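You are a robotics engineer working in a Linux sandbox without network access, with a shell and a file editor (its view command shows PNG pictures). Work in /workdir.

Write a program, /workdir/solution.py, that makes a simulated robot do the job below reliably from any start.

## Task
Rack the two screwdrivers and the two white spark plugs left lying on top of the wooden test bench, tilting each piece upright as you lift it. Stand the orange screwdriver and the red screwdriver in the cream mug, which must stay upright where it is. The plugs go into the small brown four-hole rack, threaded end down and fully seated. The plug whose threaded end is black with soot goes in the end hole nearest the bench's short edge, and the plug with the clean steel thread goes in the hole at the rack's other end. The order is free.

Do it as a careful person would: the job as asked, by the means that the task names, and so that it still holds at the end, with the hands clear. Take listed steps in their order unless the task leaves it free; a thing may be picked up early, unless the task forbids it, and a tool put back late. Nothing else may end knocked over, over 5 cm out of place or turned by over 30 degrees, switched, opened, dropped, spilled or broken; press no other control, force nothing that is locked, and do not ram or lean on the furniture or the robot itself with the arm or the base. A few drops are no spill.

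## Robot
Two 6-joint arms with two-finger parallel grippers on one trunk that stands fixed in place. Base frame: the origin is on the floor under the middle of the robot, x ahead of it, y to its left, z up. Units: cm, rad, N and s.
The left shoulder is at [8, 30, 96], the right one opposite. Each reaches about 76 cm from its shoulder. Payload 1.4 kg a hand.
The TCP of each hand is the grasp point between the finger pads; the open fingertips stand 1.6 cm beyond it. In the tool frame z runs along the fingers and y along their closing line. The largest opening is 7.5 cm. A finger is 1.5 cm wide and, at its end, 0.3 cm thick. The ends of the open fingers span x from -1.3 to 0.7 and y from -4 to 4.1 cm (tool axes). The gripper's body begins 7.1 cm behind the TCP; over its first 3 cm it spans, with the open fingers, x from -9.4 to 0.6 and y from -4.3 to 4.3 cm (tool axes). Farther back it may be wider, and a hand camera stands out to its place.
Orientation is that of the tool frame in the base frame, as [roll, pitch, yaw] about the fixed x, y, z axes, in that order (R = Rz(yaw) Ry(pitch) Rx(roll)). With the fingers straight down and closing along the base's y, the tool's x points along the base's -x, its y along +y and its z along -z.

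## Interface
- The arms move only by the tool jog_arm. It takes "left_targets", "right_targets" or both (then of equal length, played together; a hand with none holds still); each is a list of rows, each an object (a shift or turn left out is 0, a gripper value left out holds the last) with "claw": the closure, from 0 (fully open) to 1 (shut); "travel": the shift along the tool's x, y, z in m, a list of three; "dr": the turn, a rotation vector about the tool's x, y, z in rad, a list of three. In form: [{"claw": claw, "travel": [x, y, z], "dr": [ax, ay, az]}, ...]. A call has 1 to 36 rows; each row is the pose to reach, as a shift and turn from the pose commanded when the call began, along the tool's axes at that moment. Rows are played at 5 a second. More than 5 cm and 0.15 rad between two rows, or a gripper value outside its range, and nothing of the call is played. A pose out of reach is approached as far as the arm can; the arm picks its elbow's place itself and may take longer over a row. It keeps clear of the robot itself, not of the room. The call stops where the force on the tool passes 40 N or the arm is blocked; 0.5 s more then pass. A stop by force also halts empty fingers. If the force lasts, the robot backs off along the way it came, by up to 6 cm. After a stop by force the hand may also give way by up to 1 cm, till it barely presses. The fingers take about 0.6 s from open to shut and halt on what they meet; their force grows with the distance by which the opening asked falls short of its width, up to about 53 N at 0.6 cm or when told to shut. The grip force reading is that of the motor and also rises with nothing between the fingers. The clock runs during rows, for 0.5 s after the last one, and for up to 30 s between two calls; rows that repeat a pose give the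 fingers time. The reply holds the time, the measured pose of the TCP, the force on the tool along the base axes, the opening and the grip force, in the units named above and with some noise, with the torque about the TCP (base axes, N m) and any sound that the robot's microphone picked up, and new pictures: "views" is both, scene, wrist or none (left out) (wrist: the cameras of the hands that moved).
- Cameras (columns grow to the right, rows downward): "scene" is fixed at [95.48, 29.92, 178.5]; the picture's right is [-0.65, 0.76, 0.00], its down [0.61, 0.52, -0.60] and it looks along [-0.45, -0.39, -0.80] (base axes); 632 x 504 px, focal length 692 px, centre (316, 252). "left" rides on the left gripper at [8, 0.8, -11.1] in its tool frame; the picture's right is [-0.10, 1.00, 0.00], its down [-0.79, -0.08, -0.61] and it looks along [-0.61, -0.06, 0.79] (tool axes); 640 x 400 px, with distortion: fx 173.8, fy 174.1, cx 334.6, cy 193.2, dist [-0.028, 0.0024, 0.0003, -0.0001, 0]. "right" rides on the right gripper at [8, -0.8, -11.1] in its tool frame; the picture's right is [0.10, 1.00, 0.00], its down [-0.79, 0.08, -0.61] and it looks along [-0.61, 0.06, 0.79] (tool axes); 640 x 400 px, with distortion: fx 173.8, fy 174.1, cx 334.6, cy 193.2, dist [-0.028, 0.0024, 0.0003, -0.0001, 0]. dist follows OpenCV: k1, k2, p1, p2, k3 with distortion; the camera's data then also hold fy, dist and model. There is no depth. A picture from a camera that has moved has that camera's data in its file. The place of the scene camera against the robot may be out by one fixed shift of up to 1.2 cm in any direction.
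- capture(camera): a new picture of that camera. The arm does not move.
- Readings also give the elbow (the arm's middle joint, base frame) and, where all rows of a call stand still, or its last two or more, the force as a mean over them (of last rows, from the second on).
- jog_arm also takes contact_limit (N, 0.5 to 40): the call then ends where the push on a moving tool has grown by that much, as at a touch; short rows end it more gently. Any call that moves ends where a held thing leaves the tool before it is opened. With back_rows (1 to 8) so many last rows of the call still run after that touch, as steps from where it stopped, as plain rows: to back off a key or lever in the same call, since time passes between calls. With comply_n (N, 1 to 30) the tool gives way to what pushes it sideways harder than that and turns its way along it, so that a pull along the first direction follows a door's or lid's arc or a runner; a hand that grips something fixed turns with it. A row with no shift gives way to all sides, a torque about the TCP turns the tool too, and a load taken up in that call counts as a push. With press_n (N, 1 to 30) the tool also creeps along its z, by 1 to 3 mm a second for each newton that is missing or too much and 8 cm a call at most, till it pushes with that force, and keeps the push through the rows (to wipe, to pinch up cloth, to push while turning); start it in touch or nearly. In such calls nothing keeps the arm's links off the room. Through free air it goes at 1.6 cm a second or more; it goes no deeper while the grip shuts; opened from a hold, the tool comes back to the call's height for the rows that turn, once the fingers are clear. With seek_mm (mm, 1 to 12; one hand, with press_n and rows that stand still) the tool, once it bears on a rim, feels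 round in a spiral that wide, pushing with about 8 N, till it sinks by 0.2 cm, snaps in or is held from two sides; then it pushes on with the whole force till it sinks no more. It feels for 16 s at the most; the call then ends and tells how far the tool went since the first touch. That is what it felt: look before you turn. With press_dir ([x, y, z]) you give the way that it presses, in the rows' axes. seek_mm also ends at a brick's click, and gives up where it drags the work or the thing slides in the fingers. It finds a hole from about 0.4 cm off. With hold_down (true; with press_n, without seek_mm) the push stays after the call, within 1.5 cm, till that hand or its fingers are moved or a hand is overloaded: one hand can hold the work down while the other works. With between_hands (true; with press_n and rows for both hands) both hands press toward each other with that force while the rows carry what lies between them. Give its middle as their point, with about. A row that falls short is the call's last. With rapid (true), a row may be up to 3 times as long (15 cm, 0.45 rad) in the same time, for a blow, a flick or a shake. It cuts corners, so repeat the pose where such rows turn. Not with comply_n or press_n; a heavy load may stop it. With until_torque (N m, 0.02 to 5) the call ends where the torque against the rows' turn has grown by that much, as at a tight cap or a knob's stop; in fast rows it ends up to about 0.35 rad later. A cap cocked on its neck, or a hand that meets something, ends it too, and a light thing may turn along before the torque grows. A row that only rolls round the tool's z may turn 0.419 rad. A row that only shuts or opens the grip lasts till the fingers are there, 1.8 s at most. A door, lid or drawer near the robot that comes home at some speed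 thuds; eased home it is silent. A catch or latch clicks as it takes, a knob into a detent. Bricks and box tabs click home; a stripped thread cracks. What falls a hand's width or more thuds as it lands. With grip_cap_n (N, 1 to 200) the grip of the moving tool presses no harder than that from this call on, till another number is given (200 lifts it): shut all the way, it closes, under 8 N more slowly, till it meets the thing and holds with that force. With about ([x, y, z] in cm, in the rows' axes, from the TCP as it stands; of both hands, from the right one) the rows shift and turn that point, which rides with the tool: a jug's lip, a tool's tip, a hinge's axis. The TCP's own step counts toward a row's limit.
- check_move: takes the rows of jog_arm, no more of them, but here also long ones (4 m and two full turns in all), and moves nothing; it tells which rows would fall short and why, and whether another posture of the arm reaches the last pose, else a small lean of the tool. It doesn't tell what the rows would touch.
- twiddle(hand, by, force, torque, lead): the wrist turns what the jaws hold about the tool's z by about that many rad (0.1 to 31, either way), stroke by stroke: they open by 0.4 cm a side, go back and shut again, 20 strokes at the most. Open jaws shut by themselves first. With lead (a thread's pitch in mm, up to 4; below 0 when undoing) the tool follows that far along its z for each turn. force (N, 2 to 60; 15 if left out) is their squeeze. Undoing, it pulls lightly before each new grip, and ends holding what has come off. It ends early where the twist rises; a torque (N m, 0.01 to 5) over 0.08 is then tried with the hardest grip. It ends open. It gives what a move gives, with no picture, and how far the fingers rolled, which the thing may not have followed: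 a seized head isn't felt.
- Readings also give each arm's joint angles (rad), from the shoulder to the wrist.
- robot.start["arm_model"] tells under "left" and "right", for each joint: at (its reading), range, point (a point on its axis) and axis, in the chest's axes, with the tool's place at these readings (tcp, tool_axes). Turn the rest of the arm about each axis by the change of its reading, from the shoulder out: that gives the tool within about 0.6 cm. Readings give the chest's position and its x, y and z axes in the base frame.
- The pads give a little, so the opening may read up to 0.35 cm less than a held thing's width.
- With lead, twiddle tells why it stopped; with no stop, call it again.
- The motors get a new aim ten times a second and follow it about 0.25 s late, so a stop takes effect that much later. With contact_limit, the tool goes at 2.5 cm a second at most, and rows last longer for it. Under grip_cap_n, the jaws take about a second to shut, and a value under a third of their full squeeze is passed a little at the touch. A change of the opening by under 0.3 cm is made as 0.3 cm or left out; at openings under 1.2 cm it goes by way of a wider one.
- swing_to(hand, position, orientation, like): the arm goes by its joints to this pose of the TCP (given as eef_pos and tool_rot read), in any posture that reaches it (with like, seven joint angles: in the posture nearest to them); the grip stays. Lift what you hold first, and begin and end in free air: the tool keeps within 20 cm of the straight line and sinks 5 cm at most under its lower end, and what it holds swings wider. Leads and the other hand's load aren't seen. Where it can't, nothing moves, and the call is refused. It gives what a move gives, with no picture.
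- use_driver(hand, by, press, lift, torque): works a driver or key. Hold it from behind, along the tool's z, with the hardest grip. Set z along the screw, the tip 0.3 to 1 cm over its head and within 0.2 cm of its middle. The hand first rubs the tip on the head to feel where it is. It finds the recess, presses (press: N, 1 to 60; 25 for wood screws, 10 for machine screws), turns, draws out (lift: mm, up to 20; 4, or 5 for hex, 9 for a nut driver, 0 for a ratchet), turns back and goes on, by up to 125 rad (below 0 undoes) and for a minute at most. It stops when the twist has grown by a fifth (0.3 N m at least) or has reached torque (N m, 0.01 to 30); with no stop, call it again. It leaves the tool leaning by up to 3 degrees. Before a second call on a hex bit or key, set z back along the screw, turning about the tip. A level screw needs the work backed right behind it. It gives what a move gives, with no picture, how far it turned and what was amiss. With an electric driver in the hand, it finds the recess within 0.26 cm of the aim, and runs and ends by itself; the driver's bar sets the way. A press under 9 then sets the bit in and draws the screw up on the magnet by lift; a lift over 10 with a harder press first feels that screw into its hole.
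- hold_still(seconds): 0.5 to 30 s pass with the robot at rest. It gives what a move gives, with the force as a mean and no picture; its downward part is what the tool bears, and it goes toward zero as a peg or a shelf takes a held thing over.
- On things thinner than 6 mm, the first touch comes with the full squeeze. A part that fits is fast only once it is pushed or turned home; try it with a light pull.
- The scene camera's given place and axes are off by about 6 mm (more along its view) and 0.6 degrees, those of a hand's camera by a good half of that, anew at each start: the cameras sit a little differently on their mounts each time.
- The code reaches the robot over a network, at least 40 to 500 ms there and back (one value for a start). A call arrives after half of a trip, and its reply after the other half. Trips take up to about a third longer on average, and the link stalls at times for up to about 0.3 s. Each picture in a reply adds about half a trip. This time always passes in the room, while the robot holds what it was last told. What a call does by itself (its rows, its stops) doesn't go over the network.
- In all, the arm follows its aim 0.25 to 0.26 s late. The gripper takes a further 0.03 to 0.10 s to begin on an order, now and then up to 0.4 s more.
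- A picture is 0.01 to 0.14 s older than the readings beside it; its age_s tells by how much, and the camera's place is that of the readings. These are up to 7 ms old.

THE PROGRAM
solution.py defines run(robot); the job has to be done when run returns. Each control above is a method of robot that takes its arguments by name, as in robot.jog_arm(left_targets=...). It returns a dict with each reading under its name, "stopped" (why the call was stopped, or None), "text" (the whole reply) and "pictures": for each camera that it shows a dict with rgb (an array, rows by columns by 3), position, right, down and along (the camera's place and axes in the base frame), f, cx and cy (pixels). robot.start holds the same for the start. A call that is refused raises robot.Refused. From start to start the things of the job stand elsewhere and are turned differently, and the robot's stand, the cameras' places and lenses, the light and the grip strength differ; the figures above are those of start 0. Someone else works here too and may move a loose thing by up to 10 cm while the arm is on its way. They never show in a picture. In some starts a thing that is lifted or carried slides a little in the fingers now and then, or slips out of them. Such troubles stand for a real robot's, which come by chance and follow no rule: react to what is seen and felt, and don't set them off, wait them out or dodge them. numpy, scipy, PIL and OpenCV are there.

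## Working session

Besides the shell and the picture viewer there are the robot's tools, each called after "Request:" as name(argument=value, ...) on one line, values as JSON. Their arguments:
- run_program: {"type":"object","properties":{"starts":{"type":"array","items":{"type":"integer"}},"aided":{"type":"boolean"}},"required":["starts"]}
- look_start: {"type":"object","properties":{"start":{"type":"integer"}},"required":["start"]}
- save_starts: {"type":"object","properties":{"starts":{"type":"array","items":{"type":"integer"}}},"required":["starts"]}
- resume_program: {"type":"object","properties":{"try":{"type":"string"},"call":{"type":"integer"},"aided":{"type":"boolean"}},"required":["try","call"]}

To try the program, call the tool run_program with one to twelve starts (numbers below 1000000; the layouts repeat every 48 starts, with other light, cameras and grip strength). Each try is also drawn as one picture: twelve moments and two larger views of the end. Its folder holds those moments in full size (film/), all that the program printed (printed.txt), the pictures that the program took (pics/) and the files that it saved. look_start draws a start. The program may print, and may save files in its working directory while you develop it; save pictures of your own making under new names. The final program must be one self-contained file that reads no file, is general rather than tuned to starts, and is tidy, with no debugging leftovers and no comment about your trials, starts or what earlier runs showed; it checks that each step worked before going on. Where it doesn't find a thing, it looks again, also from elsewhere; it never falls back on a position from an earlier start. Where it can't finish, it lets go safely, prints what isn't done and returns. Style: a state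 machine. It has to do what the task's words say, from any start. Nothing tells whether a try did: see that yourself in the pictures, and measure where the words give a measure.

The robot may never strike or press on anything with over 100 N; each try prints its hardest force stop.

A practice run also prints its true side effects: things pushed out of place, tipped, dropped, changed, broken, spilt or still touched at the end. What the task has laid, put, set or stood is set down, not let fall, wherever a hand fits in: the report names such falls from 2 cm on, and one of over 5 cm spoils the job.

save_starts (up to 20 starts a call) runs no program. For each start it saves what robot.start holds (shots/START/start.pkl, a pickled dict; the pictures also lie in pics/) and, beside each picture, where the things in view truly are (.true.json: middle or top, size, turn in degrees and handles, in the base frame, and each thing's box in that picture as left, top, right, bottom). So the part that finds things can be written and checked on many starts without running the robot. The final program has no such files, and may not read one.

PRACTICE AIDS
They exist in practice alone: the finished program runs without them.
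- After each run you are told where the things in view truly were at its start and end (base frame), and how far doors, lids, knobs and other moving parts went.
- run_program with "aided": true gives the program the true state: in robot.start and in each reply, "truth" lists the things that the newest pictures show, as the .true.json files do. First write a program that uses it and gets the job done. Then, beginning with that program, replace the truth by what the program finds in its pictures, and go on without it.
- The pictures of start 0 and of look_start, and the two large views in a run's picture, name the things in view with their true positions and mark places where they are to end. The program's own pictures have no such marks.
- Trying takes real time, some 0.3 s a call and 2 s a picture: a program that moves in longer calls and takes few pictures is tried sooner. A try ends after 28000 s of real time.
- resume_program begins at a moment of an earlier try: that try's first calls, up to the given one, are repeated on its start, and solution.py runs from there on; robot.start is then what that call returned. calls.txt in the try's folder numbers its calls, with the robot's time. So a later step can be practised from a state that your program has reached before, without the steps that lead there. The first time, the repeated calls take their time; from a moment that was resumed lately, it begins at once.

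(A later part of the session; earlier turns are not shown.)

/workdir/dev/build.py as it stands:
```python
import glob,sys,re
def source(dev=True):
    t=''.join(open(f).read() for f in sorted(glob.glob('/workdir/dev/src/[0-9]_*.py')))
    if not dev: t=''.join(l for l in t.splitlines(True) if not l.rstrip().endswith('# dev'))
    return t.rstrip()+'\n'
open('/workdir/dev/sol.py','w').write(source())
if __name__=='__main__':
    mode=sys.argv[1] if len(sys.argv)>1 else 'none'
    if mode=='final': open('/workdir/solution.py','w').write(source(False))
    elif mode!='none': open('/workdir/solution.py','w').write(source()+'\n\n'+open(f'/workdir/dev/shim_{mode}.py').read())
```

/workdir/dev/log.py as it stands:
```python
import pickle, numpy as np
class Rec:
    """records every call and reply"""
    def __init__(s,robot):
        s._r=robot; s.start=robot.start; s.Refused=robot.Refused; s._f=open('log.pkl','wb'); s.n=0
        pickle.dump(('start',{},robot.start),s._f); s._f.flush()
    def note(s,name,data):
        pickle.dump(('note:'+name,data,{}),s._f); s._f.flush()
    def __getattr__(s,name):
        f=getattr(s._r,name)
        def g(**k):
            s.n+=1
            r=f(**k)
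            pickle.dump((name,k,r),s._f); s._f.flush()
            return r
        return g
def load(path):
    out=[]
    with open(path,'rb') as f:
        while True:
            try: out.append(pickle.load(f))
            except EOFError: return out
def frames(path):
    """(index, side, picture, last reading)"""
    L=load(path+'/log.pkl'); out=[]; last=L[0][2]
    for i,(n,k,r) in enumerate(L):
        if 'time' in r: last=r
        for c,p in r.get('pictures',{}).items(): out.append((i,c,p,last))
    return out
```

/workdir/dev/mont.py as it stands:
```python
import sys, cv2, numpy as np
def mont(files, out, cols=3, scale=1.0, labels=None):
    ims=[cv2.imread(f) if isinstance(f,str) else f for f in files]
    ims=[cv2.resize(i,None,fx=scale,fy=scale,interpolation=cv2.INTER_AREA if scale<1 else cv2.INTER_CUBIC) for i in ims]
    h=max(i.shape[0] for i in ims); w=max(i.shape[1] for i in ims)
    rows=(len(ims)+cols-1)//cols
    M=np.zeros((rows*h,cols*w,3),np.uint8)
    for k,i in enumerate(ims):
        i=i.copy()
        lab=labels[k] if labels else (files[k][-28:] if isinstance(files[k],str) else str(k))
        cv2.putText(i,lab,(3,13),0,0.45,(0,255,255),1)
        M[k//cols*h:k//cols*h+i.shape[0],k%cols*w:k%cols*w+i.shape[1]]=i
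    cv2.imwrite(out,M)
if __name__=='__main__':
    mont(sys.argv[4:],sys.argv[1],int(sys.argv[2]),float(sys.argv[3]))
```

```bash
cd /workdir/dev; cat src/4_* src/5_*
```

```text
# ----------------------------------------------------------------------------------------------
# The pieces, the room around them, and planning
# ----------------------------------------------------------------------------------------------

@dataclass(eq=False)
class Kind:
    """How one sort of piece lies and can be gripped; places along it count from its tip."""
    rest: float             # height of its axis when it lies on the bench
    middle: float           # middle of its coloured part
    body: np.ndarray        # spheres that cover it
    stand_spots: tuple      # where to grip it to stand it up
    stand_leans: tuple      # and how far the fingers then lean toward its tip, in degrees
    carry_spots: tuple      # where to grip it to lay it elsewhere
    openings: tuple         # finger openings to come down with, the roomier one first
    widths: tuple           # least and most that the opening reads with it in the grip
    weight: float           # in N
    slack: float            # a seeming slide in the fingers that is within the cameras' error


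def beads(heights, radii):
    return np.c_[np.outer(heights, UP), radii]


SPARK_PLUG = Kind(1.04, 5.0, beads([0.5, 1.4, 2.4, 3.5, 4.8, 5.7, 6.6, 7.3, 8.1],
                                   [0.8, 0.8, 1.0, 1.25, 0.75, 0.7, 0.6, 0.55, 0.4]),
                  (5.7,), (26, 31, 36), (3.5,), (3.8, 3.0), (0.55, 2.7), 0.5, 0.35)
SCREWDRIVER = Kind(1.3, 12.0, beads([0.3, 1.5, 2.7, 3.9, 5.1, 6.3, 8.2, 9.7, 11.2, 12.7, 14.2, 15.8],
                                    [0.4] * 6 + [1.55] * 6),
                   (12.0, 13.5), (-8, 2, 12, 22, 32), (11.5,), (5.2, 4.3), (2.0, 3.4), 0.68, 0.7)


@dataclass(eq=False)
class Piece:
    name: str
    kind: Kind
    shape: Shape
    hole: int = None        # a plug's hole in the rack
    pose: np.ndarray = None  # origin at the tip, z toward the other end; None while it is not found
    placed: bool = False
    in_the_way: bool = False
    tries: int = 0

    def spheres(self, pose):
        return moved_spheres(pose, self.kind.body)


def moved_spheres(pose, spheres):
    centres = carry(pose, spheres[..., :3])
    return np.concatenate([centres, np.broadcast_to(spheres[..., 3:], centres.shape[:-1] + (1,))], -1)


FINGER = np.array([(x, thickness / 2, z, thickness / 2) for z, belly, back, thickness, count in (
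    (1.42, -0.75, 0.45, 0.36, 3), (0.7, -1.5, 0.4, 0.5, 4), (-0.3, -2.4, 0.35, 0.65, 4),
    (-1.6, -3.5, 0.15, 1.0, 4), (-3.2, -4.9, -0.2, 1.7, 4), (-5.2, -7.0, -0.6, 2.6, 4))
    for x in np.linspace(belly, back, count)])
PALM = np.array([(x, y, -8.6, 1.9) for x in (-8.0, -5.6, -3.2, -0.8) for y in (-3.0, 0.0, 3.0)]
                + [(-4.4, 0, -12.5, 3.2), (-4.4, 0, -16.6, 3.6), (2.0, 0, -13, 1.5), (5.0, 0, -13, 1.5),
                   (8.7, 0, -12.0, 2.5)])
PAD = np.array([-0.3, 0.0, 1.0])


def finger_spheres(opening):
    one = FINGER + np.multiply.outer(opening, [0, 0.5, 0, 0])[..., None, :]
    return np.concatenate([one, one * [1, -1, 1, 1]], -2)


def arm_spheres(tool, points):
    """Spheres over the gripper's body, the camera and the forearm."""
    elbow, knuckle, wrist = (points[..., i, :] for i in (2, 3, 4))
    links = np.stack([elbow + share * (knuckle - elbow) for share in (0, 0.2, 0.4, 0.6, 0.8, 1)] + [wrist], -2)
    return np.concatenate([moved_spheres(tool, PALM), np.insert(links, 3, 3.8, axis=-1)], -2)


# What is fixed beside the rack, in the rack's frame: middle, half sizes, corner radius, height.
FIXTURES = {"plug tester": ((10.0, 34.0), (17.0, 15.0), 0.5, 12.0), "tester's jar": ((10.0, 34.0), (15.0, 11.0), 0.5, 22.0),
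            "hitch ball": ((22.5, 11.0), (0.0, 0.0), 3.2, 11.0), "lamps": ((44.0, -1.0), (12.5, 1.0), 3.2, 4.5)}
BENCH_EDGES = np.array([(-14.0, -43.0), (60.0, 18.0)])


class Room:
    """What a hand and its load keep clear of; each obstacle is grown by the least gap it needs."""

    def __init__(self, rack, rim, handle, pieces):
        self.rack, self.pieces, self.blocks = rack, pieces, []
        for name, (middle, half, radius, height) in FIXTURES.items():
            self.add(name, rack, middle, half, radius, BENCH + height, 0.8)
        self.add("rack", rack, (1.5 * HOLE_PITCH, 0), (11.7, 3.1), 0, HOLE_FLOOR, 0.4)
        self.add("rack", rack, (1.5 * HOLE_PITCH, 0), (1.5 * HOLE_PITCH, 0), SLEEVE_RADIUS, SLEEVE_TOP, 0.4)
        if rim is not None:
            mug = frame(rim, UP, level(handle))
            self.add("mug", mug, (0, 0), (0, 0), MUG_RADIUS, rim[2], 0.6)
            self.add("mug", mug, (5.3, 0), (1.3, 0), 1.1, rim[2] - 1.0, 0.6)

    def add(self, name, pose, middle, half, radius, top, gap):
        origin = pose[:2, 3] + pose[:2, :2] @ middle
        self.blocks.append((name, origin, pose[:2, :2], np.array(half), radius + gap, top + gap))

    def clearance(self, spheres, skip=()):
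        """The smallest gap between each set of spheres and the obstacles, the bench top aside."""
        least = np.full(spheres.shape[:-1], 4.0)
        for name, origin, axes, half, radius, top in self.blocks:
            if name not in skip:
                near = spheres[..., 2] - spheres[..., 3] < top + 4
                close = spheres[near]
                aside = length(np.maximum(np.abs((close[:, :2] - origin) @ axes) - half, 0)) - radius
                above = close[:, 2] - top
                gap = np.where((aside > 0) & (above > 0), np.hypot(aside, above), np.maximum(aside, above))
                least[near] = np.minimum(least[near], gap - close[:, 3])
        for piece in self.pieces:
            if piece.name not in skip:
                body = piece.spheres(piece.pose)
                near = length(spheres[..., :3] - body[:, :3].mean(0)) < 13 + spheres[..., 3]
                close = spheres[near]
                gap = (length(close[:, None, :3] - body[:, :3]) - body[:, 3]).min(-1) - close[:, 3]
                least[near] = np.minimum(least[near], gap - 0.5 if piece.placed else 1.5 * gap + 0.3)
        return least.min(-1)

    def inside_edges(self, points):
        """How far within the working part of the bench top these points are."""
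        local = (points[..., :2] - self.rack[:2, 3]) @ self.rack[:2, :2]
        return np.minimum(local - BENCH_EDGES[0], BENCH_EDGES[1] - local).min(-1)


def penalty(value, least, ample):
    return np.where(value < least, np.inf, 6 * (1 - ramp(value, least, ample)) ** 2)


def lowest(spheres):
    return (spheres[..., 2] - spheres[..., 3]).min(-1)


def lying(kind, middle, turn):
    """The pose of a piece on the bench with its coloured part here and its tip pointing that way."""
    tip = middle * [1, 1, 0] + (BENCH + kind.rest) * UP + kind.middle * level(turn)
    return frame(tip, -level(turn), -UP)


def is_lying(pose):
    return pose[2, 2] < 0.7


def rolled(pose, angle):
    return pose @ pose_of(spin(2, angle), np.zeros(3))


def grip_on(pose, spot, lean, flip, opening):
    """The tool pose that takes a piece along its x axis, and how far the fingertips pass its axis."""
    turn = frame(np.zeros(3), level(0 * lean) * np.cos(lean)[..., None] - UP * np.sin(lean)[..., None],
                 -flip[..., None] * UP)[..., :3, :3]
    tool = pose @ pose_of(turn, spot[..., None] * UP - turn @ PAD)
    fingers = moved_spheres(tool, finger_spheres(opening))
    inward = pose[..., :3, 0]
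    passed = (dot(fingers[..., :3] - pose[..., None, :3, 3], inward[..., None, :]) + fingers[..., 3]).max(-1)
    deeper = np.minimum((lowest(fingers) - BENCH - 0.15) / np.maximum(-inward[..., 2], 1e-3), 1.15 - passed)
    return shifted(tool, deeper[..., None] * inward), passed + deeper


@dataclass
class Grasp:
    cost: float
    side: str
    on_piece: np.ndarray    # the tool's pose in the piece's frame
    inward: np.ndarray      # the way the fingers come in, in the piece's frame
    lift: np.ndarray        # the move that takes the piece clear, in the piece's frame
    opening: float


@dataclass
class Setdown:
    cost: float
    pose: np.ndarray        # where the piece is let go
    back: np.ndarray        # from there to where it hovers first
    opening: float
    final: bool


HOVER = 4.5
RELAY_COST = 9.0


class Planner:
    """Chooses grips, places to let go and routes for one state of the room."""

    def __init__(self, calibration, room, rim):
        self.calibration, self.room, self.rim = calibration, room, rim

    def hand_clearance(self, side, q, opening, skip=()):
        tool, points, _ = self.calibration.chain(side, q)
        arm, fingers = arm_spheres(tool, points), moved_spheres(tool, finger_spheres(opening))
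        gap = self.room.clearance(np.concatenate([arm, fingers], -2), skip)
        return np.minimum(gap, lowest(arm) - BENCH - 0.6)

    def reach_cost(self, side, tools, back, opening, skip=()):
        """The cost of tool poses that are come at from a hover; infinite where they cannot be."""
        cost = np.zeros(len(tools))
        back, opening = np.broadcast_to(back, (len(tools), 3)), np.broadcast_to(opening, len(tools))
        for share in (1, 0):
            rough = solve(side, shifted(tools, share * back))
            cost[joint_margin(rough) < -0.06] = np.inf
        for share in (1, 0):
            ok = np.flatnonzero(np.isfinite(cost))
            q = self.calibration.joints(side, shifted(tools[ok], share * back[ok]))
            cost[ok] += 0.6 * penalty(joint_margin(q), 0.04, 0.22)
            q, ok = q[np.isfinite(cost[ok])], ok[np.isfinite(cost[ok])]
            cost[ok] += penalty(self.hand_clearance(side, q, opening[ok], skip), 0, 1.3)
        return cost

    def pick_cost(self, piece, side, poses, spot, lean, flip, opening):
        tools, passed = grip_on(poses, spot, lean, flip, opening)
        cost = self.reach_cost(side, tools, -HOVER * poses[..., :3, 0], opening, [piece.name])
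        return cost + penalty(passed, 0.2, 0.85), tools

    def seats(self, piece):
        """Ways for a plug to stand in its hole."""
        seat = carry(self.room.rack, HOLES)[piece.hole] * [1, 1, 0] + HOLE_FLOOR * UP
        poses = frame(seat, UP, level(np.radians(np.arange(0, 360, 4))))
        return poses, np.tile((SLEEVE_TOP - HOLE_FLOOR + 1.5) * UP, (len(poses), 1)), np.zeros(len(poses))

    def stands(self, piece):
        """Ways for a screwdriver to stand in the mug; the first leans as it will rest, out of the second's way."""
        others = [other for other in self.room.pieces if other is not piece]
        place, lean, askew = combinations(np.radians(np.arange(0, 360, 15)), np.radians([9, 17, 25]),
                                          np.radians([-50, 0, 50]))
        toward = level(place + askew)
        axis = UP * np.cos(lean)[:, None] + toward * np.sin(lean)[:, None]
        mouth = self.rim + 1.5 * level(place)
        tip = mouth - axis * (MUG_HEIGHT - MUG_FLOOR - 0.3) / axis[:, 2:]
        back = mouth - tip + 1.5 * axis
        poses = frame(tip, axis, toward)
        gap = np.min([self.room.clearance(piece.spheres(shifted(poses, share * back)), ["mug", piece.name])
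                      for share in (0, 0.25, 0.5, 0.75, 1)], 0)
        needed = np.array([*carry(self.room.rack, HOLES)[[0, 3]], *[o.pose[:3, 3] for o in others if not o.placed]])
        crowding = length((self.rim + 5.5 * toward[:, None] - needed)[..., :2]).min(1)
        cost = penalty(gap, -1.6, 0.2) + np.abs(askew) + 4 * ramp(crowding, 13, 5)
        base = min(ARM_BASE.values(), key=lambda base: length(base - self.rim))
        if any(other.placed and other.hole is None for other in others):
            cost += 6 * (lean - lean.min())
        else:
            cost += 8 * (lean.max() - lean) + 12 * ramp(toward @ unit(base - self.rim), 0.0, 1.0) ** 2
        cost[length((tip - self.rim)[:, :2]) > MUG_BORE - 1.0] = np.inf
        cost[length(tip + back + piece.kind.middle * axis - base) > REACH] = np.inf
        best = np.argsort(cost)[:90]
        way, turn = combinations(best[np.isfinite(cost[best])], np.radians(np.arange(0, 360, 12)))
        return frame(tip[way], axis[way], level(turn)), back[way], cost[way]

    def final_setdown(self, piece, side, on_piece, ways=None):
        """The best way to put a piece that is held like this where it belongs."""
        poses, back, cost = ways or (self.stands(piece) if piece.hole is None else self.seats(piece))
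        opening = piece.kind.openings[0]
        if not len(poses):
            return Setdown(np.inf, None, None, opening, True)
        cost = cost + self.reach_cost(side, poses @ on_piece, back, opening, [piece.name])
        best = np.argmin(cost)
        return Setdown(cost[best], poses[best], back[best], opening, True)

    def final_grips(self, piece):
        """The grips from which a piece can be put in its place: side, spot, lean, flip and cost."""
        kind, grips = piece.kind, []
        ways = self.stands(piece) if piece.hole is None else self.seats(piece)
        flat = lying(kind, np.zeros(3), 0.0)
        for side, spot, lean, flip in itertools.product(SIDES, kind.stand_spots, np.radians(kind.stand_leans), (1, -1)):
            tool, _ = grip_on(flat, np.array(spot), np.array(lean), np.array(flip), kind.openings[0])
            cost = self.final_setdown(piece, side, np.linalg.inv(flat) @ tool, ways).cost
            if np.isfinite(cost):
                grips.append((side, spot, lean, flip, cost))
        return sorted(grips, key=lambda grip: grip[-1])

    def relays(self, piece, grips):
        """Free places to lay a piece, with the cost of the rest of its way from each."""
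        kind = piece.kind
        x, y, turn = combinations(np.arange(38, 62, 2.5), np.arange(-42, 26, 2.5), np.radians(np.arange(0, 360, 15)))
        poses = lying(kind, np.c_[x, y, 0 * x], turn)
        body = piece.spheres(poses)
        inside = self.room.inside_edges(body[..., :3])
        cost = penalty(inside[:, kind.body[:, 3] > 0.5].min(1), 2.5, 6.0) + penalty(inside.min(1), -3.0, 1.0) / 3
        cost += penalty(self.room.clearance(body, [piece.name]), 0.6, 2.5)
        poses, cost = poses[np.isfinite(cost)], cost[np.isfinite(cost)]
        onward = 40 + length(carry(poses, kind.middle * UP[None])[:, 0, :2] - [44, 0])
        for side, spot, lean, flip, last in [grip for side in SIDES for grip in [g for g in grips if g[0] == side][:4]]:
            pick, _ = self.pick_cost(piece, side, poses, np.array(spot), np.array(lean), np.array(flip), kind.openings[0])
            onward = np.minimum(onward, 1.5 * pick + last)
        best = np.argsort(cost + onward)[:250]
        return poses[best], (cost + onward)[best] + RELAY_COST

    def relay_setdown(self, piece, side, on_piece, relays):
        """The best way to lay down a piece that is held like this."""
        poses, cost = relays
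        opening = piece.kind.openings[0]
        if not len(poses):
            return Setdown(np.inf, None, None, opening, False)
        way, roll = combinations(np.arange(len(poses)), np.radians([0, -20, 20]))
        poses, cost = rolled(poses[way], roll - heading(on_piece[:3, 2])), cost[way] + 5 * np.abs(roll)
        fingers = moved_spheres(poses @ on_piece, finger_spheres(opening))
        drop = np.maximum(BENCH + 0.1 - lowest(fingers), 0.1)
        poses = shifted(poses, drop[:, None] * UP)
        cost = cost + penalty(-drop, -1.6, -0.2) + self.reach_cost(side, poses @ on_piece, HOVER * UP, opening, [piece.name])
        best = np.argmin(cost)
        return Setdown(cost[best], poses[best], HOVER * UP, opening, False)

    def grasps(self, piece, side, spots, leans, flips):
        """The best roll and opening for each of these grips on a piece where it is now."""
        rolls = np.radians([0, -8, 8, -16, 16, -24, 24, -34, 34] if is_lying(piece.pose) else np.arange(0, 360, 10))
        which, roll, opening = combinations(np.arange(len(spots)), rolls, piece.kind.openings)
        poses = rolled(piece.pose, roll)
        cost, tools = self.pick_cost(piece, side, poses, spots[which], leans[which], flips[which], opening)
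        cost += opening < piece.kind.openings[0]
        if is_lying(piece.pose):
            lift = -HOVER * level(roll)
            cost += 5 * np.abs(roll)
        else:
            lip = SLEEVE_TOP if piece.hole is not None else BENCH + MUG_HEIGHT
            lift = np.tile(((lip - piece.pose[2, 3]) / piece.pose[2, 2] + 1.5) * UP, (len(roll), 1))
            cost += self.reach_cost(side, tools, piece.pose[:3, :3] @ lift[0], opening, [piece.name])
        best = cost.reshape(len(spots), -1).argmin(1) + np.arange(len(spots)) * (len(cost) // len(spots))
        return [Grasp(cost[i], side, np.linalg.inv(piece.pose) @ tools[i], level(roll[i]), lift[i], opening[i])
                for i in best if np.isfinite(cost[i])]

    def grasp(self, piece):
        """The grasp that begins the cheapest way of a piece to its place; None if there is no way."""
        grips, options = self.final_grips(piece), []
        for side, spot, lean, flip, last in grips:
            for grasp in self.grasps(piece, side, np.array([spot]), np.array([lean]), np.array([flip])):
                grasp.cost += last
                options.append(grasp)
        if grips and min((grasp.cost for grasp in options), default=np.inf) > RELAY_COST + grips[0][-1]:
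            relays = self.relays(piece, grips)
            carrying = combinations(piece.kind.carry_spots, np.radians([-36, -24, -12, 0, 12, 24, 36]), [1, -1])
            for side in SIDES:
                for grasp in self.grasps(piece, side, *carrying):
                    grasp.cost += self.relay_setdown(piece, side, grasp.on_piece, relays).cost
                    options.append(grasp)
        return min((grasp for grasp in options if np.isfinite(grasp.cost)), key=lambda g: g.cost, default=None)

    def way_out(self, side, q, opening):
        """Joint angles along a short straight move that takes the open hand off what it let go."""
        tool = self.calibration.chain(side, q)[0]
        options = []
        for rising in (0.0, 0.3, 0.6, 1.0, 2.0):
            way = unit(rising * UP - tool[:3, 2])
            path = self.calibration.joints(side, shifted(tool, np.outer([1.5, 3.0, 4.5, 6.0], way)))
            room = np.minimum(self.hand_clearance(side, path, opening), 2).mean()
            options.append((room + 40 * min(joint_margin(path).min() - 0.03, 0) - 0.5 * abs(rising - 0.3), path))
        path = max(options, key=lambda option: option[0])[1]
        return np.clip(path, JOINT_LOW + 0.03, JOINT_HIGH - 0.03)

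    def route(self, side, start, goal, opening, load=None, skip=()):
        """Joint angles along a clear way between two postures, lifted at the shoulder as far as needed."""
        def gaps(path):
            tool = self.calibration.chain(side, path)[0]
            ends = moved_spheres(tool, finger_spheres(opening) if load is None else np.r_[finger_spheres(opening), load])
            return np.min([self.hand_clearance(side, path, opening, skip), self.room.clearance(ends, skip),
                           lowest(ends) - BENCH - 1.0], 0)

        first, last = gaps(np.array([start, goal]))
        options = []
        for before, after in sorted(itertools.product((0, 0.07, 0.15, 0.25, 0.4), repeat=2), key=sum):
            corners = [start, start - before * np.eye(6)[1], goal - after * np.eye(6)[1], goal]
            path = np.concatenate([np.linspace(a, b, 2 + int(np.abs(b - a).max() / 0.03))[1:]
                                   for a, b in zip(corners, corners[1:])])
            need = np.minimum.reduce([first + 6 * length(path - start), last + 6 * length(path - goal),
                                      np.full(len(path), 2.5)])
            options.append(((gaps(path) - need).min(), corners))
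            if options[-1][0] > -0.3:
                break
        return max(options, key=lambda option: option[0])[1]



# ----------------------------------------------------------------------------------------------
# Moving an arm
# ----------------------------------------------------------------------------------------------

PARKED = np.array([-0.45, -0.3, 1.8, 1.2, np.pi / 2, 0.0])
# How far the command has to lead each joint against its friction, and how far it gives per N cm.
FRICTION = np.array([0.0035, 0.014, 0.005, 0.006, 0.005, 0.0045])
GIVE = np.array([1.3, 1.3, 1.5, 10.0, 10.0, 10.0]) * 1e-4
ROWS_PER_CALL, TURN_PER_ROW = 24, 0.12


class Stopped(Exception):
    """A move ended before it was through."""


class Arm:
    """One arm: its readings, what it was last told, and moves that allow for the joints' friction."""

    def __init__(self, robot, side):
        self.robot, self.side = robot, side
        self.read(robot.start)
        self.aim, self.opening, self.weight = self.q, FULL_OPENING, 0.0
        self.friction, self.bias = FRICTION, np.zeros(6)

    def read(self, reply):
        self.q = np.delete(np.array(reply[self.side + "_joint angles"], float), 2)
        self.width = reply[self.side + "_grip_width"]

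    def jog(self, rows, **options):
        reply = self.robot.jog_arm(**{self.side + "_targets": rows}, **options)
        self.read(reply)
        if reply["stopped"] or any("out of reach" in key for key in reply):
            self.aim = self.q
            raise Stopped(reply["stopped"] or "out of reach")
        return reply

    def pictures(self, views):
        """Pictures with the arm at rest."""
        reply = self.jog([{"travel": [0.0, 0.0, 0.0]}], views=views)
        return [Camera(name, picture) for name, picture in reply["pictures"].items()]

    def set_opening(self, *openings):
        self.opening = openings[-1]
        self.jog([{"claw": float(1 - opening / FULL_OPENING)} for opening in openings + 2 * openings[-1:]])

    def swing(self, q):
        """Go straight to a posture through free air, which also makes the command known again."""
        tool = chain(self.side, q)[0]
        self.read(self.robot.swing_to(
            hand=self.side, position=tool[:3, 3].tolist(), like=np.insert(q, 2, 0.0).tolist(),
            orientation=Rotation.from_matrix(tool[:3, :3]).as_euler("xyz").tolist()))
        self.aim, self.bias = q, np.zeros(6)

    def command_for(self, q, drive):
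        """The command that brings the readings to q; drive tells which way each joint comes."""
        tool, points, axes = chain(self.side, q)
        lever = dot(axes, np.cross(tool[:3, 3] - points, -UP))
        return q + drive * self.friction + self.bias - self.weight * lever * GIVE

    def between(self, start, end, pace):
        """Joint angles for the rows from one command to another, with pace cm a row at most."""
        tools = chain(self.side, np.linspace(start, end, 11))[0]
        travel = length(np.diff(tools[:, :3, 3], axis=0)).max()
        turn = length(rotvec_of(tools[1:, :3, :3] @ np.swapaxes(tools[:-1, :3, :3], 1, 2))).max()
        return list(np.linspace(start, end, 1 + int(np.ceil(10 * max(travel / pace, turn / TURN_PER_ROW) - 0.05)))[1:])

    def follow(self, corners, pace=4.0, free=True):
        """Take the readings through these joint angles; in free air, learn the friction from it."""
        aims, q = [self.aim], self.q
        drive = np.zeros(6)
        for corner in corners:
            if np.abs(corner - q).max() > 1e-4:
                drive = np.clip((corner - q) / 0.003, -1, 1)
                aims += self.between(aims[-1], self.command_for(q, drive), 4.0)
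                aims += self.between(aims[-1], self.command_for(corner, drive), pace)
                q = corner
        for first in range(1, len(aims), ROWS_PER_CALL):
            batch = np.array(aims[first:first + ROWS_PER_CALL])
            steps = np.linalg.inv(chain(self.side, self.aim)[0]) @ chain(self.side, batch)[0]
            rows = [{"travel": (step[:3, 3] / 100).tolist(), "dr": rotvec_of(step[:3, :3]).tolist()} for step in steps]
            self.jog(rows + rows[-1:])
            self.aim = batch[-1]
        if free:
            short = (q - self.q) * (np.abs(drive) == 1)
            self.bias = np.clip(self.bias + 0.35 * short, -0.02, 0.02)
            self.friction = np.clip(self.friction + 0.12 * short * drive, 0.4 * FRICTION, 2 * FRICTION)

    def settle(self, q, point, tolerance):
        """Correct the arm until a point in the tool frame is where these readings would put it."""
        for _ in range(3):
            here, there = carry(chain(self.side, np.array([self.q, q]))[0], point[None])[:, 0]
            note("settle", there - here)  # dev
            if length(there - here) < tolerance:
                return
            self.follow([q], 1.0)
```

```bash
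cd /workdir/dev; cat src/6_*
```

```text
# ----------------------------------------------------------------------------------------------
# Keeping track of the bench
# ----------------------------------------------------------------------------------------------

PIECE_SEEN, RACK_SEEN, MUG_SEEN = 0.5, 0.4, 0.2
SOOT_SHADE = -0.68


def reversed_pose(kind, pose):
    """A lying piece's pose turned end for end about its coloured part."""
    return lying(kind, carry(pose, kind.middle * UP[None])[0], heading(pose[:3, 2]))


def apart(piece, one, other):
    """How far the ends of a piece are apart in two poses."""
    ends = piece.kind.body[[0, -1], :3]
    return length(carry(one, ends) - carry(other, ends)).max()


class Bench:
    """What the pictures have told of the rack, the mug and the pieces."""

    def __init__(self):
        self.rack = self.rim = self.held = None
        self.handle = 0.0
        self.pieces = [Piece("orange screwdriver", SCREWDRIVER, DRIVERS[ORANGE]),
                       Piece("red screwdriver", SCREWDRIVER, DRIVERS[RED]),
                       Piece("clean plug", SPARK_PLUG, PLUG, hole=3), Piece("sooty plug", SPARK_PLUG, PLUG, hole=0)]

    def room(self):
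        return Room(self.rack, self.rim, self.handle,
                    [piece for piece in self.pieces if piece.pose is not None and piece is not self.held])

    def hiding(self, views, *looked_for):
        """The views with everything in the way that stands on the bench or is held, but for these."""
        cover = {"hitch ball": beads([2.5, 5.0, 8.0], [2.2, 2.2, 2.9]) + np.r_[
            carry(self.rack, np.array([(*FIXTURES["hitch ball"][0], BENCH - SLEEVE_TOP)]))[0], 0],
            "rack": np.insert(carry(self.rack, HOLES) - 1.2 * UP, 3, 1.6, axis=1)}
        if self.rim is not None:
            lip = self.rim + 3.4 * level(np.arange(14) * np.pi / 7) - 0.5 * UP
            cover["mug"] = np.r_[beads([-3.4, -6.0], [4.0, 4.0]) + np.r_[self.rim, 0], np.insert(lip, 3, 1.1, axis=1),
                                 np.insert(handle_points(self.rim, self.handle), 3, 1.2, axis=1)]
        for piece in self.pieces:
            if piece.pose is not None and (piece.placed or piece is self.held):
                cover[piece.name] = piece.spheres(piece.pose)
        spheres = np.concatenate([spheres for name, spheres in cover.items() if name not in looked_for])
        return [view.behind(spheres) for view in views]

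    def update(self, views, wanted):
        """Follow the mug, and the wanted pieces along with any that look the same."""
        self.follow_mug(views)
        for shape in dict.fromkeys(piece.shape for piece in wanted):
            pieces = [piece for piece in self.pieces if piece.shape is shape and piece is not self.held]
            self.follow_pieces(self.hiding(views, *[piece.name for piece in pieces]), pieces)

    def find_rack(self, views):
        """The rack is screwed down, so it is measured once; all four holes have to show."""
        guesses = [search_rack(view) for view in views[:3]]
        guesses += [shifted(guesses[0], step * HOLE_PITCH * guesses[0][:3, 0]) for step in (-1, 1)]
        fits = [fit_rack(views, guess) for guess in guesses]
        rack, quality = max(fits, key=lambda found: found[1])
        note("rack", rack[:3, 3], [quality for _, quality in fits])  # dev
        if quality > RACK_SEEN:
            self.rack = rack

    def follow_mug(self, views):
        views = self.hiding(views, "mug")
        centres = GRID[::2, ::2].reshape(-1, 3) + MUG_HEIGHT * UP
        if self.rim is not None:
            centres = centres[length(centres - self.rim) < 13]
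        empty = Room(self.rack, None, 0.0, [])
        foot = np.insert(centres - (MUG_HEIGHT - 1) * UP, 3, 2.5, axis=1)
        centres = centres[(empty.clearance(foot[:, None]) > 0) & (empty.inside_edges(centres) > 0)]
        fits = [fit_mug(views, search_mug(view, centres)) for view in views[:3]]
        if self.rim is not None:
            rim, quality = fit_mug(views, self.rim, 0.3)
            fits.append((rim, quality + 0.1))
        rim, quality = max(fits, key=lambda found: found[1])
        note("mug", rim, [quality for _, quality in fits])  # dev
        if quality > MUG_SEEN:
            if self.rim is None or length(rim - self.rim) > 1.5:
                self.handle = handle_heading(views, rim)
            self.rim = rim

    def lying_poses(self, piece, view):
        """Poses in which a piece might lie, going by where the view shows its colour."""
        kind, empty = piece.kind, Room(self.rack, self.rim, self.handle, [])
        spots = colour_spots(view, piece.shape.colour, BENCH + kind.rest, kind.middle / 8)
        free = empty.clearance(np.insert(spots, 3, 0.0, axis=1)[:, None], ["rack"]) > -1.0
        spots = spots[free & (empty.inside_edges(spots) > -2)][:8]
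        spot, turn, along = combinations(np.arange(len(spots)), np.radians(np.arange(0, 360, 10)),
                                         np.array([-0.15, 0.0, 0.15]) * kind.middle)
        return lying(kind, spots[spot] + along[:, None] * level(turn), turn)

    def standing_poses(self, piece):
        """Poses in which a piece might stand in the rack or lean in the mug."""
        if piece.hole is not None:
            return frame(carry(self.rack, HOLES) * [1, 1, 0] + HOLE_FLOOR * UP, UP, level(0.0))
        if self.rim is None:
            return np.zeros((0, 4, 4))
        place, back, aside = combinations(np.radians(np.arange(0, 360, 15)), [1.2, 2.8], [-1.5, 0.0, 1.5])
        tip = (self.rim - (MUG_HEIGHT - MUG_FLOOR) * UP - back[:, None] * level(place)
               + aside[:, None] * level(place + np.pi / 2))
        return frame(tip, self.rim + 2.0 * level(place) - tip, level(place))

    def refine(self, piece, views, pose, slack=1.0):
        """Fit a piece that lies or stands; heights are only trusted to two or more views."""
        deep = len(views) > 1
        if is_lying(pose):
            return fit(piece.shape, views, pose, piece.kind.middle, slack * np.array([0.0, 0.6, 0.7, 0.1, 0.0]))
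        if piece.hole is None:
            return fit(piece.shape, views, pose, piece.kind.middle, slack * np.array([0.5, 0.5, 0.3 * deep, 0.1, 0.1]))
        seats = self.standing_poses(piece)
        seat = seats[length(seats[:, :3, 3] - pose[:3, 3]).argmin()]
        seat[2, 3] = max(pose[2, 3], HOLE_FLOOR)
        return fit(piece.shape, views, seat, SLEEVE_TOP - HOLE_FLOOR, (0.1, 0.1, 0.2 * deep, 0.1, 0.1))

    def follow_pieces(self, views, pieces):
        """Find the pieces of one shape anew; one that no view can see is left where it was."""
        sample_piece, shape = pieces[0], pieces[0].shape
        fits = []
        for piece in pieces:
            if piece.pose is not None:
                pose, quality = self.refine(piece, views, piece.pose, 0.6)
                fits.append((pose, quality + 0.1 * (quality > PIECE_SEEN)))
        for view in views:
            poses = self.lying_poses(sample_piece, view)
            if any(piece.tries for piece in pieces):
                poses = np.r_[poses, self.standing_poses(sample_piece)]
            poses = search(shape, view, poses, len(pieces) + 1)
            poses += [reversed_pose(sample_piece.kind, pose) for pose in poses if is_lying(pose)]
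            for pose in poses:
                if all(quality < 0.8 or apart(sample_piece, pose, known) > 2.0 for known, quality in fits):
                    fits.append(self.refine(sample_piece, views, pose))

        def overlaps(pose, others):
            middle = carry(pose, sample_piece.kind.middle * UP[None])
            return any(length(sample_piece.spheres(other)[:, :3] - middle).min() < 1.5 for other in others)

        known, found = [piece.pose for piece in pieces if piece.pose is not None], []
        for pose, quality in sorted(fits, key=lambda found: -found[1]):
            if quality > PIECE_SEEN and not overlaps(pose, [other for other, _ in found]):
                found.append((pose, quality + 0.3 * overlaps(pose, known)))
        found = [pose for pose, _ in sorted(found, key=lambda found: -found[1])]
        note(shape.colour, [(np.round(pose[:3, 3], 1).tolist(), round(quality, 2)) for pose, quality in fits if quality > 0.4])  # dev
        self.assign(views, pieces, found[:len(pieces)])

    def assign(self, views, pieces, found):
        """Tell which piece is which, by the soot on the plugs' threads and by where each was."""
        shades = [self.shade(views, pose) if pieces[0].hole is not None else None for pose in found]
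        note("shades", shades) if pieces[0].hole is not None else 0  # dev

        def doubt(piece, index):
            if index >= len(found):
                return 0.0
            moved = 15.0 if piece.pose is None else min(apart(piece, piece.pose, found[index]), 15.0)
            sootiness = 0.0 if shades[index] is None else SOOT_SHADE - shades[index]
            return moved / 40 + (sootiness if piece.hole else -sootiness)

        order = min(itertools.permutations(range(len(pieces))), key=lambda order: sum(map(doubt, pieces, order)))
        for piece, index in zip(pieces, order):
            if index < len(found):
                piece.pose = found[index]
            elif piece.pose is not None and any(self.in_plain_sight(piece, view) for view in views):
                piece.pose = None
            piece.placed = piece.pose is not None and not piece.in_the_way and self.is_home(piece)

    @staticmethod
    def in_plain_sight(piece, view):
        near = view.pixel_size(piece.pose[:3, 3]) < 0.2
        return near and piece.shape.visible(view, piece.pose).sum() > 0.6

    @staticmethod
    def shade(views, pose):
        """A plug's thread shade in the view that shows it largest, or None."""
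        shades = [thread_shade(view, pose) for view in sorted(views, key=lambda view: view.pixel_size(pose[:3, 3]))]
        return next((shade for shade in shades if shade is not None), None)

    def is_home(self, piece):
        tip = piece.pose[:3, 3]
        if is_lying(piece.pose):
            return False
        if piece.hole is None:
            mouth = tip + piece.pose[:3, 2] * (self.rim[2] - tip[2]) / piece.pose[2, 2]
            return length(mouth - self.rim) < MUG_BORE and tip[2] < BENCH + MUG_FLOOR + 2.5
        seat = carry(self.rack, HOLES)[piece.hole]
        return length((tip - seat)[:2]) < SLEEVE_RADIUS and tip[2] < HOLE_FLOOR + 0.4
```

```bash
cd /workdir/dev; cat src/7_*
```

```text
# ----------------------------------------------------------------------------------------------
# The state machine
# ----------------------------------------------------------------------------------------------

class State(Enum):
    CLEAR = "clear"
    SURVEY = "survey"
    LOOK = "look"
    SEARCH = "search"
    CHOOSE = "choose"
    APPROACH = "approach"
    GRIP = "grip"
    CARRY = "carry"
    ALIGN = "align"
    LOWER = "lower"
    RELEASE = "release"
    RECOVER = "recover"
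    FINISH = "finish"


# Postures high above the bench from which a hand camera overlooks it.
TOUR = np.array([[0.05, 0.1, 1.3, 1.35, 1.57, 0.0], [0.1, 0.45, 0.85, 1.35, 1.57, 1.5],
                 [0.0, 0.45, 0.85, 1.35, 1.57, -1.5], [0.1, 0.3, 1.3, 0.6, 1.57, 0.0], [0.0, 0.3, 1.1, 1.2, 1.2, 0.5]])
SWIVEL, SHOULDER_UP = np.eye(6)[0], -np.eye(6)[1]
TOURS = {"right": TOUR + 0.35 * SWIVEL, "left": TOUR + 0.55 * SWIVEL}
MOST_STEPS, MOST_TRIES, MOST_SURVEYS, MOST_SEARCHES = 400, 12, 3, 4


def camera_mount(start, side):
    """A hand camera's stated pose in the tool frame."""
    turn = Rotation.from_euler("xyz", start[side + "_tool_rot"]).as_matrix()
    return np.linalg.inv(pose_of(turn, np.array(start[side + "_eef_pos"]))) @ Camera(side, start["pictures"][side]).pose


def held_pose(tool, pose):
    """A piece's pose in the tool frame once the fingers have centred it."""
    inside = np.linalg.inv(tool) @ pose
    return frame(inside[:3, 3] * [1, 0, 1], inside[:3, 2] * [1, 0, 1], UP)


class Job:
    """Each state is a method that acts, checks the outcome and returns the next state."""

    def __init__(self, robot):
        self.robot, self.bench = robot, Bench()
        self.arms = {side: Arm(robot, side) for side in SIDES}
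        self.arm = self.arms["right"]
        self.calibration, self.wood = None, {}
        self.piece = self.grasp = self.hold = self.setdown = self.origin = None
        self.surveys = self.searches = self.misses = 0

    def run(self):
        state = State.CLEAR
        for _ in range(MOST_STEPS):
            if state is State.FINISH:
                break
            note("STATE", state.value, self.piece and self.piece.name, self.arm.side)  # dev
            try:
                state = getattr(self, state.value)()
            except (Stopped, self.robot.Refused) as trouble:
                print(f"{state.value} was interrupted: {trouble}")
                state = State.RECOVER if self.bench.rack is not None else State.CLEAR
        self.finish()

    # Helpers

    def planner(self):
        return Planner(self.calibration, self.bench.room(), self.bench.rim)

    def tool(self):
        return self.calibration.chain(self.arm.side, self.arm.q)[0]

    def joints(self, tool):
        return self.calibration.joints(self.arm.side, tool)

    def holding(self):
        least, most = self.piece.kind.widths
        return least < self.arm.width < most

    def view(self, camera, readings):
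        """A picture, placed and with both arms in the way, given their readings at the time."""
        pose = (self.calibration.scene_pose() if camera.name == "scene"
                else self.calibration.camera_pose(camera.name, readings[camera.name])[0])
        view = View(camera.at(pose), self.wood[camera.name])
        for side, q in readings.items():
            tool, points, _ = self.calibration.chain(side, q)
            fingers = finger_spheres(self.arms[side].width)
            fingers[:, 3] = np.maximum(fingers[:, 3], 0.3 - 0.2 * fingers[:, 2]) + 0.1
            view = view.behind(np.r_[arm_spheres(tool, points), moved_spheres(tool, fingers)])
        return view

    def readings(self):
        return {side: arm.q for side, arm in self.arms.items()}

    def observe(self, *pieces):
        """Look with the scene camera and the working hand's; follow the holders, the load and these pieces."""
        cameras = sorted(self.arm.pictures("both"), key=lambda camera: camera.name != "scene")
        for camera in cameras[1:]:
            matched = self.calibration.see_bench(camera, self.arm.q)
            note("bench", matched, self.calibration.map.last, np.degrees(self.calibration.innovation[:3]), self.calibration.innovation[3:])  # dev
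        views = [self.view(camera, self.readings()) for camera in cameras]
        if self.bench.held and self.holding():
            self.follow_held(views)
        self.bench.update(views, pieces)
        snapshot(self, views)  # dev

    def follow_held(self, views):
        """See whether the piece has slid in the fingers."""
        piece, tool = self.piece, self.tool()
        pivot = dot(PAD - self.hold[:3, 3], self.hold[:3, 2])
        pose = fit_held(piece.shape, self.bench.hiding(views, piece.name), tool @ self.hold, pivot)
        note("held", (np.linalg.inv(tool @ self.hold) @ pose)[:3, 3], apart(piece, pose, tool @ self.hold))  # dev
        if apart(piece, pose, tool @ self.hold) > piece.kind.slack:
            self.hold = np.linalg.inv(tool) @ pose
        piece.pose = tool @ self.hold

    def travel(self, goal):
        """Move the working arm to a posture by a clear route."""
        load = self.piece.spheres(self.hold) if self.bench.held else None
        opening = self.arm.width if self.bench.held else self.arm.opening
        self.arm.follow(self.planner().route(self.arm.side, self.arm.q, goal, opening, load)[1:])

    def glide(self, tool, pace, free=True):
        """Move the working hand straight to a pose nearby; returns the readings that it should give."""
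        start = self.tool()
        count = int(np.ceil(length(tool[:3, 3] - start[:3, 3]) / 2.5))
        shares = np.linspace(0, 1, count + 1)[1:, None]
        path = self.joints(pose_of(turn_of(shares * rotvec_of(tool[:3, :3] @ start[:3, :3].T)) @ start[:3, :3],
                                   start[:3, 3] + shares * (tool[:3, 3] - start[:3, 3])))
        self.arm.follow(path, pace, free)
        return path[-1]

    def park(self):
        if length(self.arm.q - PARKED) > 0.1:
            self.travel(PARKED)
            self.arm.swing(PARKED)

    def withdraw(self):
        """Open the hand and take it straight off whatever is between its fingers."""
        self.arm.set_opening(max(self.arm.opening, self.piece.kind.openings[0]))
        self.bench.held, self.arm.weight = None, 0.0
        self.arm.follow(self.planner().way_out(self.arm.side, self.arm.q, self.arm.opening), 1.5)

    def shortfall(self):
        """How far the held piece is above where it is to be let go."""
        return (self.tool() @ self.hold)[2, 3] - self.setdown.pose[2, 3]

    # States

    def clear(self):
        """Lift the hands and take them out of the scene camera's view."""
        self.surveys += 1
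        if self.surveys > MOST_SURVEYS:
            return State.FINISH
        if self.surveys == 1:
            rows = [{"travel": [0.01 * step, 0.0, -0.03 * step]} for step in range(1, 5)]
            self.robot.jog_arm(left_targets=rows, right_targets=rows)
        for arm in self.arms.values():
            arm.swing(PARKED)
        return State.SURVEY

    def survey(self):
        """Calibrate both arms on a tour over the bench and find everything; a repeat looks from elsewhere."""
        shots = [(self.arm.pictures("scene")[0], self.readings())]
        self.calibration = Calibration(shots[0][0], {side: camera_mount(self.robot.start, side) for side in SIDES})
        matches = []
        for side, arm in self.arms.items():
            taken, tour = [], TOURS[side] + 0.1 * (self.surveys - 1) * SWIVEL
            for posture in tour:
                arm.follow([posture])
                taken.append((arm.pictures("wrist")[0], self.readings()))
            arm.follow([tour[0], PARKED])
            self.calibration.see_fingers([camera for camera, _ in taken])
            matches.append(sum(self.calibration.see_bench(camera, readings[side]) for camera, readings in taken))
            self.wood[side] = wood_colour([camera.at(self.calibration.camera_pose(side, readings[side])[0])
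                                           for camera, readings in taken])
            shots += taken
        note("matches", matches)  # dev
        if min(matches) < 2:
            return State.CLEAR
        self.calibration.freeze_scene()
        self.wood["scene"] = wood_colour([shots[0][0]])
        views = [self.view(*shot) for shot in shots[:1] + shots[2:4] + shots[7:9]]
        self.bench.find_rack(views)
        if self.bench.rack is None:
            return State.CLEAR
        self.bench.update(views, self.bench.pieces)
        snapshot(self, views)  # dev
        return State.LOOK

    def look(self):
        """With the hands out of the way, see where everything is and what is done."""
        self.park()
        views = [self.view(self.arm.pictures("scene")[0], self.readings())]
        self.bench.update(views, self.bench.pieces)
        snapshot(self, views)  # dev
        if all(piece.placed for piece in self.bench.pieces):
            return State.FINISH
        missing = self.bench.rim is None or any(piece.pose is None for piece in self.bench.pieces)
        return State.SEARCH if missing and self.searches < MOST_SEARCHES else State.CHOOSE

    def search(self):
        """Look for what is missing with a hand camera, from several places."""
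        self.arm = self.arms[SIDES[self.searches % 2]]
        self.searches += 1
        for posture in TOURS[self.arm.side]:
            self.travel(posture)
            self.observe(*self.bench.pieces)
            if self.bench.rim is not None and all(piece.pose is not None for piece in self.bench.pieces):
                break
        return State.LOOK

    def choose(self):
        """Pick the next piece: screwdrivers first and the near plug last, unless that is awkward."""
        planner, options = self.planner(), []
        for piece, delay in zip(self.bench.pieces, (0, 0, 15, 30)):
            wanted = piece.pose is not None and not piece.placed and piece.tries < MOST_TRIES
            if wanted and (piece.hole is not None or self.bench.rim is not None) and all(
                    cost > delay for cost, _, _ in options):
                grasp = planner.grasp(piece)
                if grasp:
                    options.append((grasp.cost + delay, piece, grasp))
        if not options:
            return self.make_room()
        _, self.piece, self.grasp = min(options, key=lambda option: option[0])
        note("grasp", self.piece.name, self.grasp.side, self.grasp.cost, self.grasp.on_piece[:3, 2], self.grasp.on_piece[:3, 3], self.grasp.opening)  # dev
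        self.piece.tries += 1
        if self.grasp.side != self.arm.side:
            self.park()
            self.arm = self.arms[self.grasp.side]
        return State.APPROACH

    def make_room(self):
        """Where one screwdriver bars the other's way into the mug, have it stood anew."""
        done, left = sorted(self.bench.pieces[:2], key=lambda piece: not piece.placed)
        if done.placed and not left.placed and left.pose is not None and max(done.tries, left.tries) < MOST_TRIES:
            done.placed, done.in_the_way = False, True
            done.tries += 3
            return State.CHOOSE
        return State.FINISH

    def hover(self):
        pose = self.piece.pose
        return shifted(pose @ self.grasp.on_piece, -HOVER * pose[:3, :3] @ self.grasp.inward)

    def approach(self):
        """Bring the open hand over the piece, looking twice in case it has been moved."""
        planned = self.piece.pose
        self.arm.set_opening(self.grasp.opening)
        for height in (0.1, 0.0):
            goal = self.joints(self.hover()) + height * SHOULDER_UP
            self.travel(goal) if height else self.arm.follow([goal], 2.0)
            self.observe(self.piece)
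            if self.piece.pose is None:
                return State.LOOK
            if self.piece.placed or apart(self.piece, planned, self.piece.pose) > 1.0:
                return State.CHOOSE
        return State.GRIP

    def grip(self):
        """Come down on the piece, shut the fingers and lift it."""
        piece, hover = self.piece, self.hover()
        if length(hover[:3, 3] - self.tool()[:3, 3]) > 0.3:
            self.glide(hover, 1.5)
        tool = piece.pose @ self.grasp.on_piece
        self.arm.settle(self.glide(tool, 1.0), PAD, 0.18)
        self.arm.set_opening(0.0)
        note("width", self.arm.width)  # dev
        if self.holding():
            self.bench.held, self.hold, self.arm.weight = piece, held_pose(self.tool(), piece.pose), piece.kind.weight
            lift = piece.pose[:3, :3] @ self.grasp.lift
            self.origin = Setdown(0.0, self.tool() @ self.hold, lift, self.grasp.opening, False)
            self.misses, piece.in_the_way = 0, False
            self.glide(shifted(tool, lift), 1.5)
            self.observe()
        if not self.holding():
            print(f"missed the {piece.name}")
            return State.RECOVER
        return State.CARRY

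    def above_setdown(self):
        return shifted(self.setdown.pose, self.setdown.back) @ np.linalg.inv(self.hold)

    def carry(self):
        """Take the piece to above its place, or to where it can be gripped anew."""
        piece, side, planner = self.piece, self.arm.side, self.planner()
        on_piece = np.linalg.inv(self.hold)
        self.setdown = planner.final_setdown(piece, side, on_piece)
        if self.setdown.cost > 25 or self.misses > 2:
            relay = planner.relay_setdown(piece, side, on_piece, planner.relays(piece, planner.final_grips(piece)))
            if np.isfinite(relay.cost):
                self.setdown = relay
        if not np.isfinite(self.setdown.cost) or self.misses > 4:
            self.setdown = self.origin
        note("setdown", self.setdown.final, self.setdown.cost, self.setdown.pose[:3, 3], self.setdown.pose[:3, 2])  # dev
        self.travel(self.joints(self.above_setdown()) + 0.05 * SHOULDER_UP)
        return State.ALIGN

    def target(self):
        """The point that the place of letting go is tied to."""
        if not self.setdown.final:
            return np.zeros(3)
        return self.bench.rim if self.piece.hole is None else carry(self.bench.rack, HOLES)[self.piece.hole]

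    def align(self):
        """Bring the piece's tip right over its place, by sight."""
        piece, planned = self.piece, self.hold
        tolerance = 0.15 if self.setdown.final and piece.hole is not None else 0.5
        for _ in range(5):
            before = self.target()
            self.observe()
            if not self.holding():
                print(f"the {piece.name} has slipped out")
                return State.RECOVER
            shift = self.target() - before
            if apart(piece, planned, self.hold) > 1.5 or length(shift) > 1.0:
                return State.CARRY
            self.setdown.pose = shifted(self.setdown.pose, shift)
            off = piece.pose[:3, 3] - self.setdown.pose[:3, 3] - self.setdown.back
            note("off", off)  # dev
            if length(off[:2]) < tolerance and abs(off[2]) < 0.6:
                break
            self.arm.settle(self.glide(self.above_setdown(), 1.5), self.hold[:3, 3], tolerance)
        return State.LOWER

    def lower(self):
        """Lower the piece into its place, and check that it got all the way down."""
        piece, tool = self.piece, self.setdown.pose @ np.linalg.inv(self.hold)
        for _ in range(3):
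            self.glide(tool, 0.7, free=False)
            note("sunk", self.shortfall())  # dev
            if not 0.15 < self.shortfall() < 1.5:
                break
            tool = shifted(tool, -(self.shortfall() + 0.1) * UP)
        if not self.holding():
            return State.RECOVER
        piece.pose, short = self.tool() @ self.hold, self.shortfall()
        note("short", piece.pose[:3, 3] - self.setdown.pose[:3, 3])  # dev
        if short < (0.35 if self.setdown.final and piece.hole is not None else 0.7) or self.misses > 5:
            return State.RELEASE
        print(f"the {piece.name} stopped {short:.1f} cm short")
        self.misses += 1
        self.glide(self.above_setdown(), 1.5)
        return State.ALIGN if self.misses < 3 else State.CARRY

    def release(self):
        """Let go, back off and see how the piece has come to rest."""
        piece = self.piece
        self.arm.set_opening(*np.linspace(self.arm.width + 0.3, self.setdown.opening, 4))
        piece.placed = self.setdown.final
        if is_lying(piece.pose):
            middle = carry(piece.pose, piece.kind.middle * UP[None])[0]
            piece.pose = lying(piece.kind, middle, heading(-piece.pose[:3, 2]))
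        self.withdraw()
        self.observe(piece)
        return State.LOOK

    def recover(self):
        """After a miss, a slip or a stop: go on with the piece if it is still held, or start afresh."""
        if self.bench.held and self.holding():
            self.misses += 1
            self.arm.follow([self.arm.q + 0.05 * SHOULDER_UP], 1.5)
            return State.CARRY if self.misses < 9 else State.FINISH
        if self.bench.held:
            self.piece.pose = None
        if self.piece:
            self.withdraw()
        return State.LOOK

    def finish(self):
        """Put back what is still in the hand, take the hand away and tell what is not done."""
        try:
            if self.bench.held:
                self.setdown = self.origin
                self.travel(self.joints(self.above_setdown()))
                self.glide(self.setdown.pose @ np.linalg.inv(self.hold), 0.7, free=False)
                self.withdraw()
            if self.bench.rack is not None:
                self.park()
        except (Stopped, self.robot.Refused) as trouble:
            print(f"finish was interrupted: {trouble}")
            self.robot.jog_arm(**{self.arm.side + "_targets": [{"claw": 0.0}] * 3})
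        undone = [piece.name for piece in self.bench.pieces if not piece.placed]
        print("Not done: " + ", ".join(undone) if undone else "All four pieces are in place.")


def run(robot):
    Job(robot).run()
```

```bash
cd /workdir/dev; python build.py dev; ls /workdir; ls /workdir/runs 2>/dev/null | tail -5; cat an.py | head -80
```

```text
dev
pics
runs
shots
solution.py
start0
009_start5
009_start6
009_start7
009_start8
009_start9
import sys,glob,os,cv2,numpy as np,pickle
sys.path.insert(0,'/workdir/dev')
import build
from sol import *
from log import load
from mont import mont
np.set_printoptions(suppress=True,linewidth=200,precision=2,legacy='1.25')
def rundir(r): return sorted(glob.glob('/workdir/runs/*%s'%r))[-1]
def states(r):
    """call number -> (state note, last reply)"""
    L=load(rundir(r)+'/log.pkl'); n=0; out={}; calls={}
    for name,a,rep in L[1:]:
        if name=='note:state': out[n]=(a,last)
        elif not name.startswith('note'): n+=1; last=rep; calls[n]=(name,a,rep)
    return out,calls
def cams(st,rep):
    return [Camera(n,rep['pictures'][n]).at(p) for n,p,_ in st['views'] if n in rep.get('pictures',{})]
def crops(r,ns,piece=None,size=240,span=14,raw=False):
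    S,_=states(r); ims=[];lab=[]
    for n in ns:
        st,rep=S[n]; name=piece or st['held']; pose=[p for k,p,_ in st['pieces'] if k.startswith(name)][0]
        mid=carry(pose,np.array([[0,0,4. if 'screw' not in [k for k,_,_ in st['pieces'] if k.startswith(name)][0] else 9.]]))[0]
        for c in cams(st,rep):
            px=c.project(mid); half=span/2*c.focal[0]/((mid-c.eye)@c.pose[:3,2])
            if raw: im=np.ascontiguousarray(c.rgb[...,::-1].astype(np.uint8)); k=1
            else: im=cv2.imread(rundir(r)+'/snap/%03d_%s.jpg'%(n,c.name)); k=2
            U,V=np.meshgrid(np.linspace(-half,half,size),np.linspace(-half,half,size))
            ims.append(cv2.remap(im,((np.dstack([U,V])+px)*k+(k-1)/2).astype(np.float32),None,cv2.INTER_CUBIC)); lab.append('%d %s'%(n,c.name))
    return ims,lab
def vs_truth(r,ns=None,key='plug'):
    S,_=states(r)
    for n,(st,rep) in S.items():
        if ns and n not in ns: continue
        T=rep.get('truth',[])
        for k,p,pl in st['pieces']:
            if p is None or (st['held']!=k and not ns) or key not in k: continue
            c=carry(p,np.array([[0,0,4.1 if 'plug' in k else 8.5]]))[0]
            t=[t for t in T if 'centre' in t and ({'cle':'spare','soo':'fouled'}.get(k[:3],'screwdriver')) in t['name']]
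            if t:
                t=min(t,key=lambda t:length(np.array(t['centre'])-c)); print(n,k[:6],'mine',c,'tilt %.0f'%np.degrees(np.arccos(p[2,2])),'| true-mine',np.array(t['centre'])-c,'tilt',t.get('tilt'),'size',t['size'],t.get('foot_top_z'))
```

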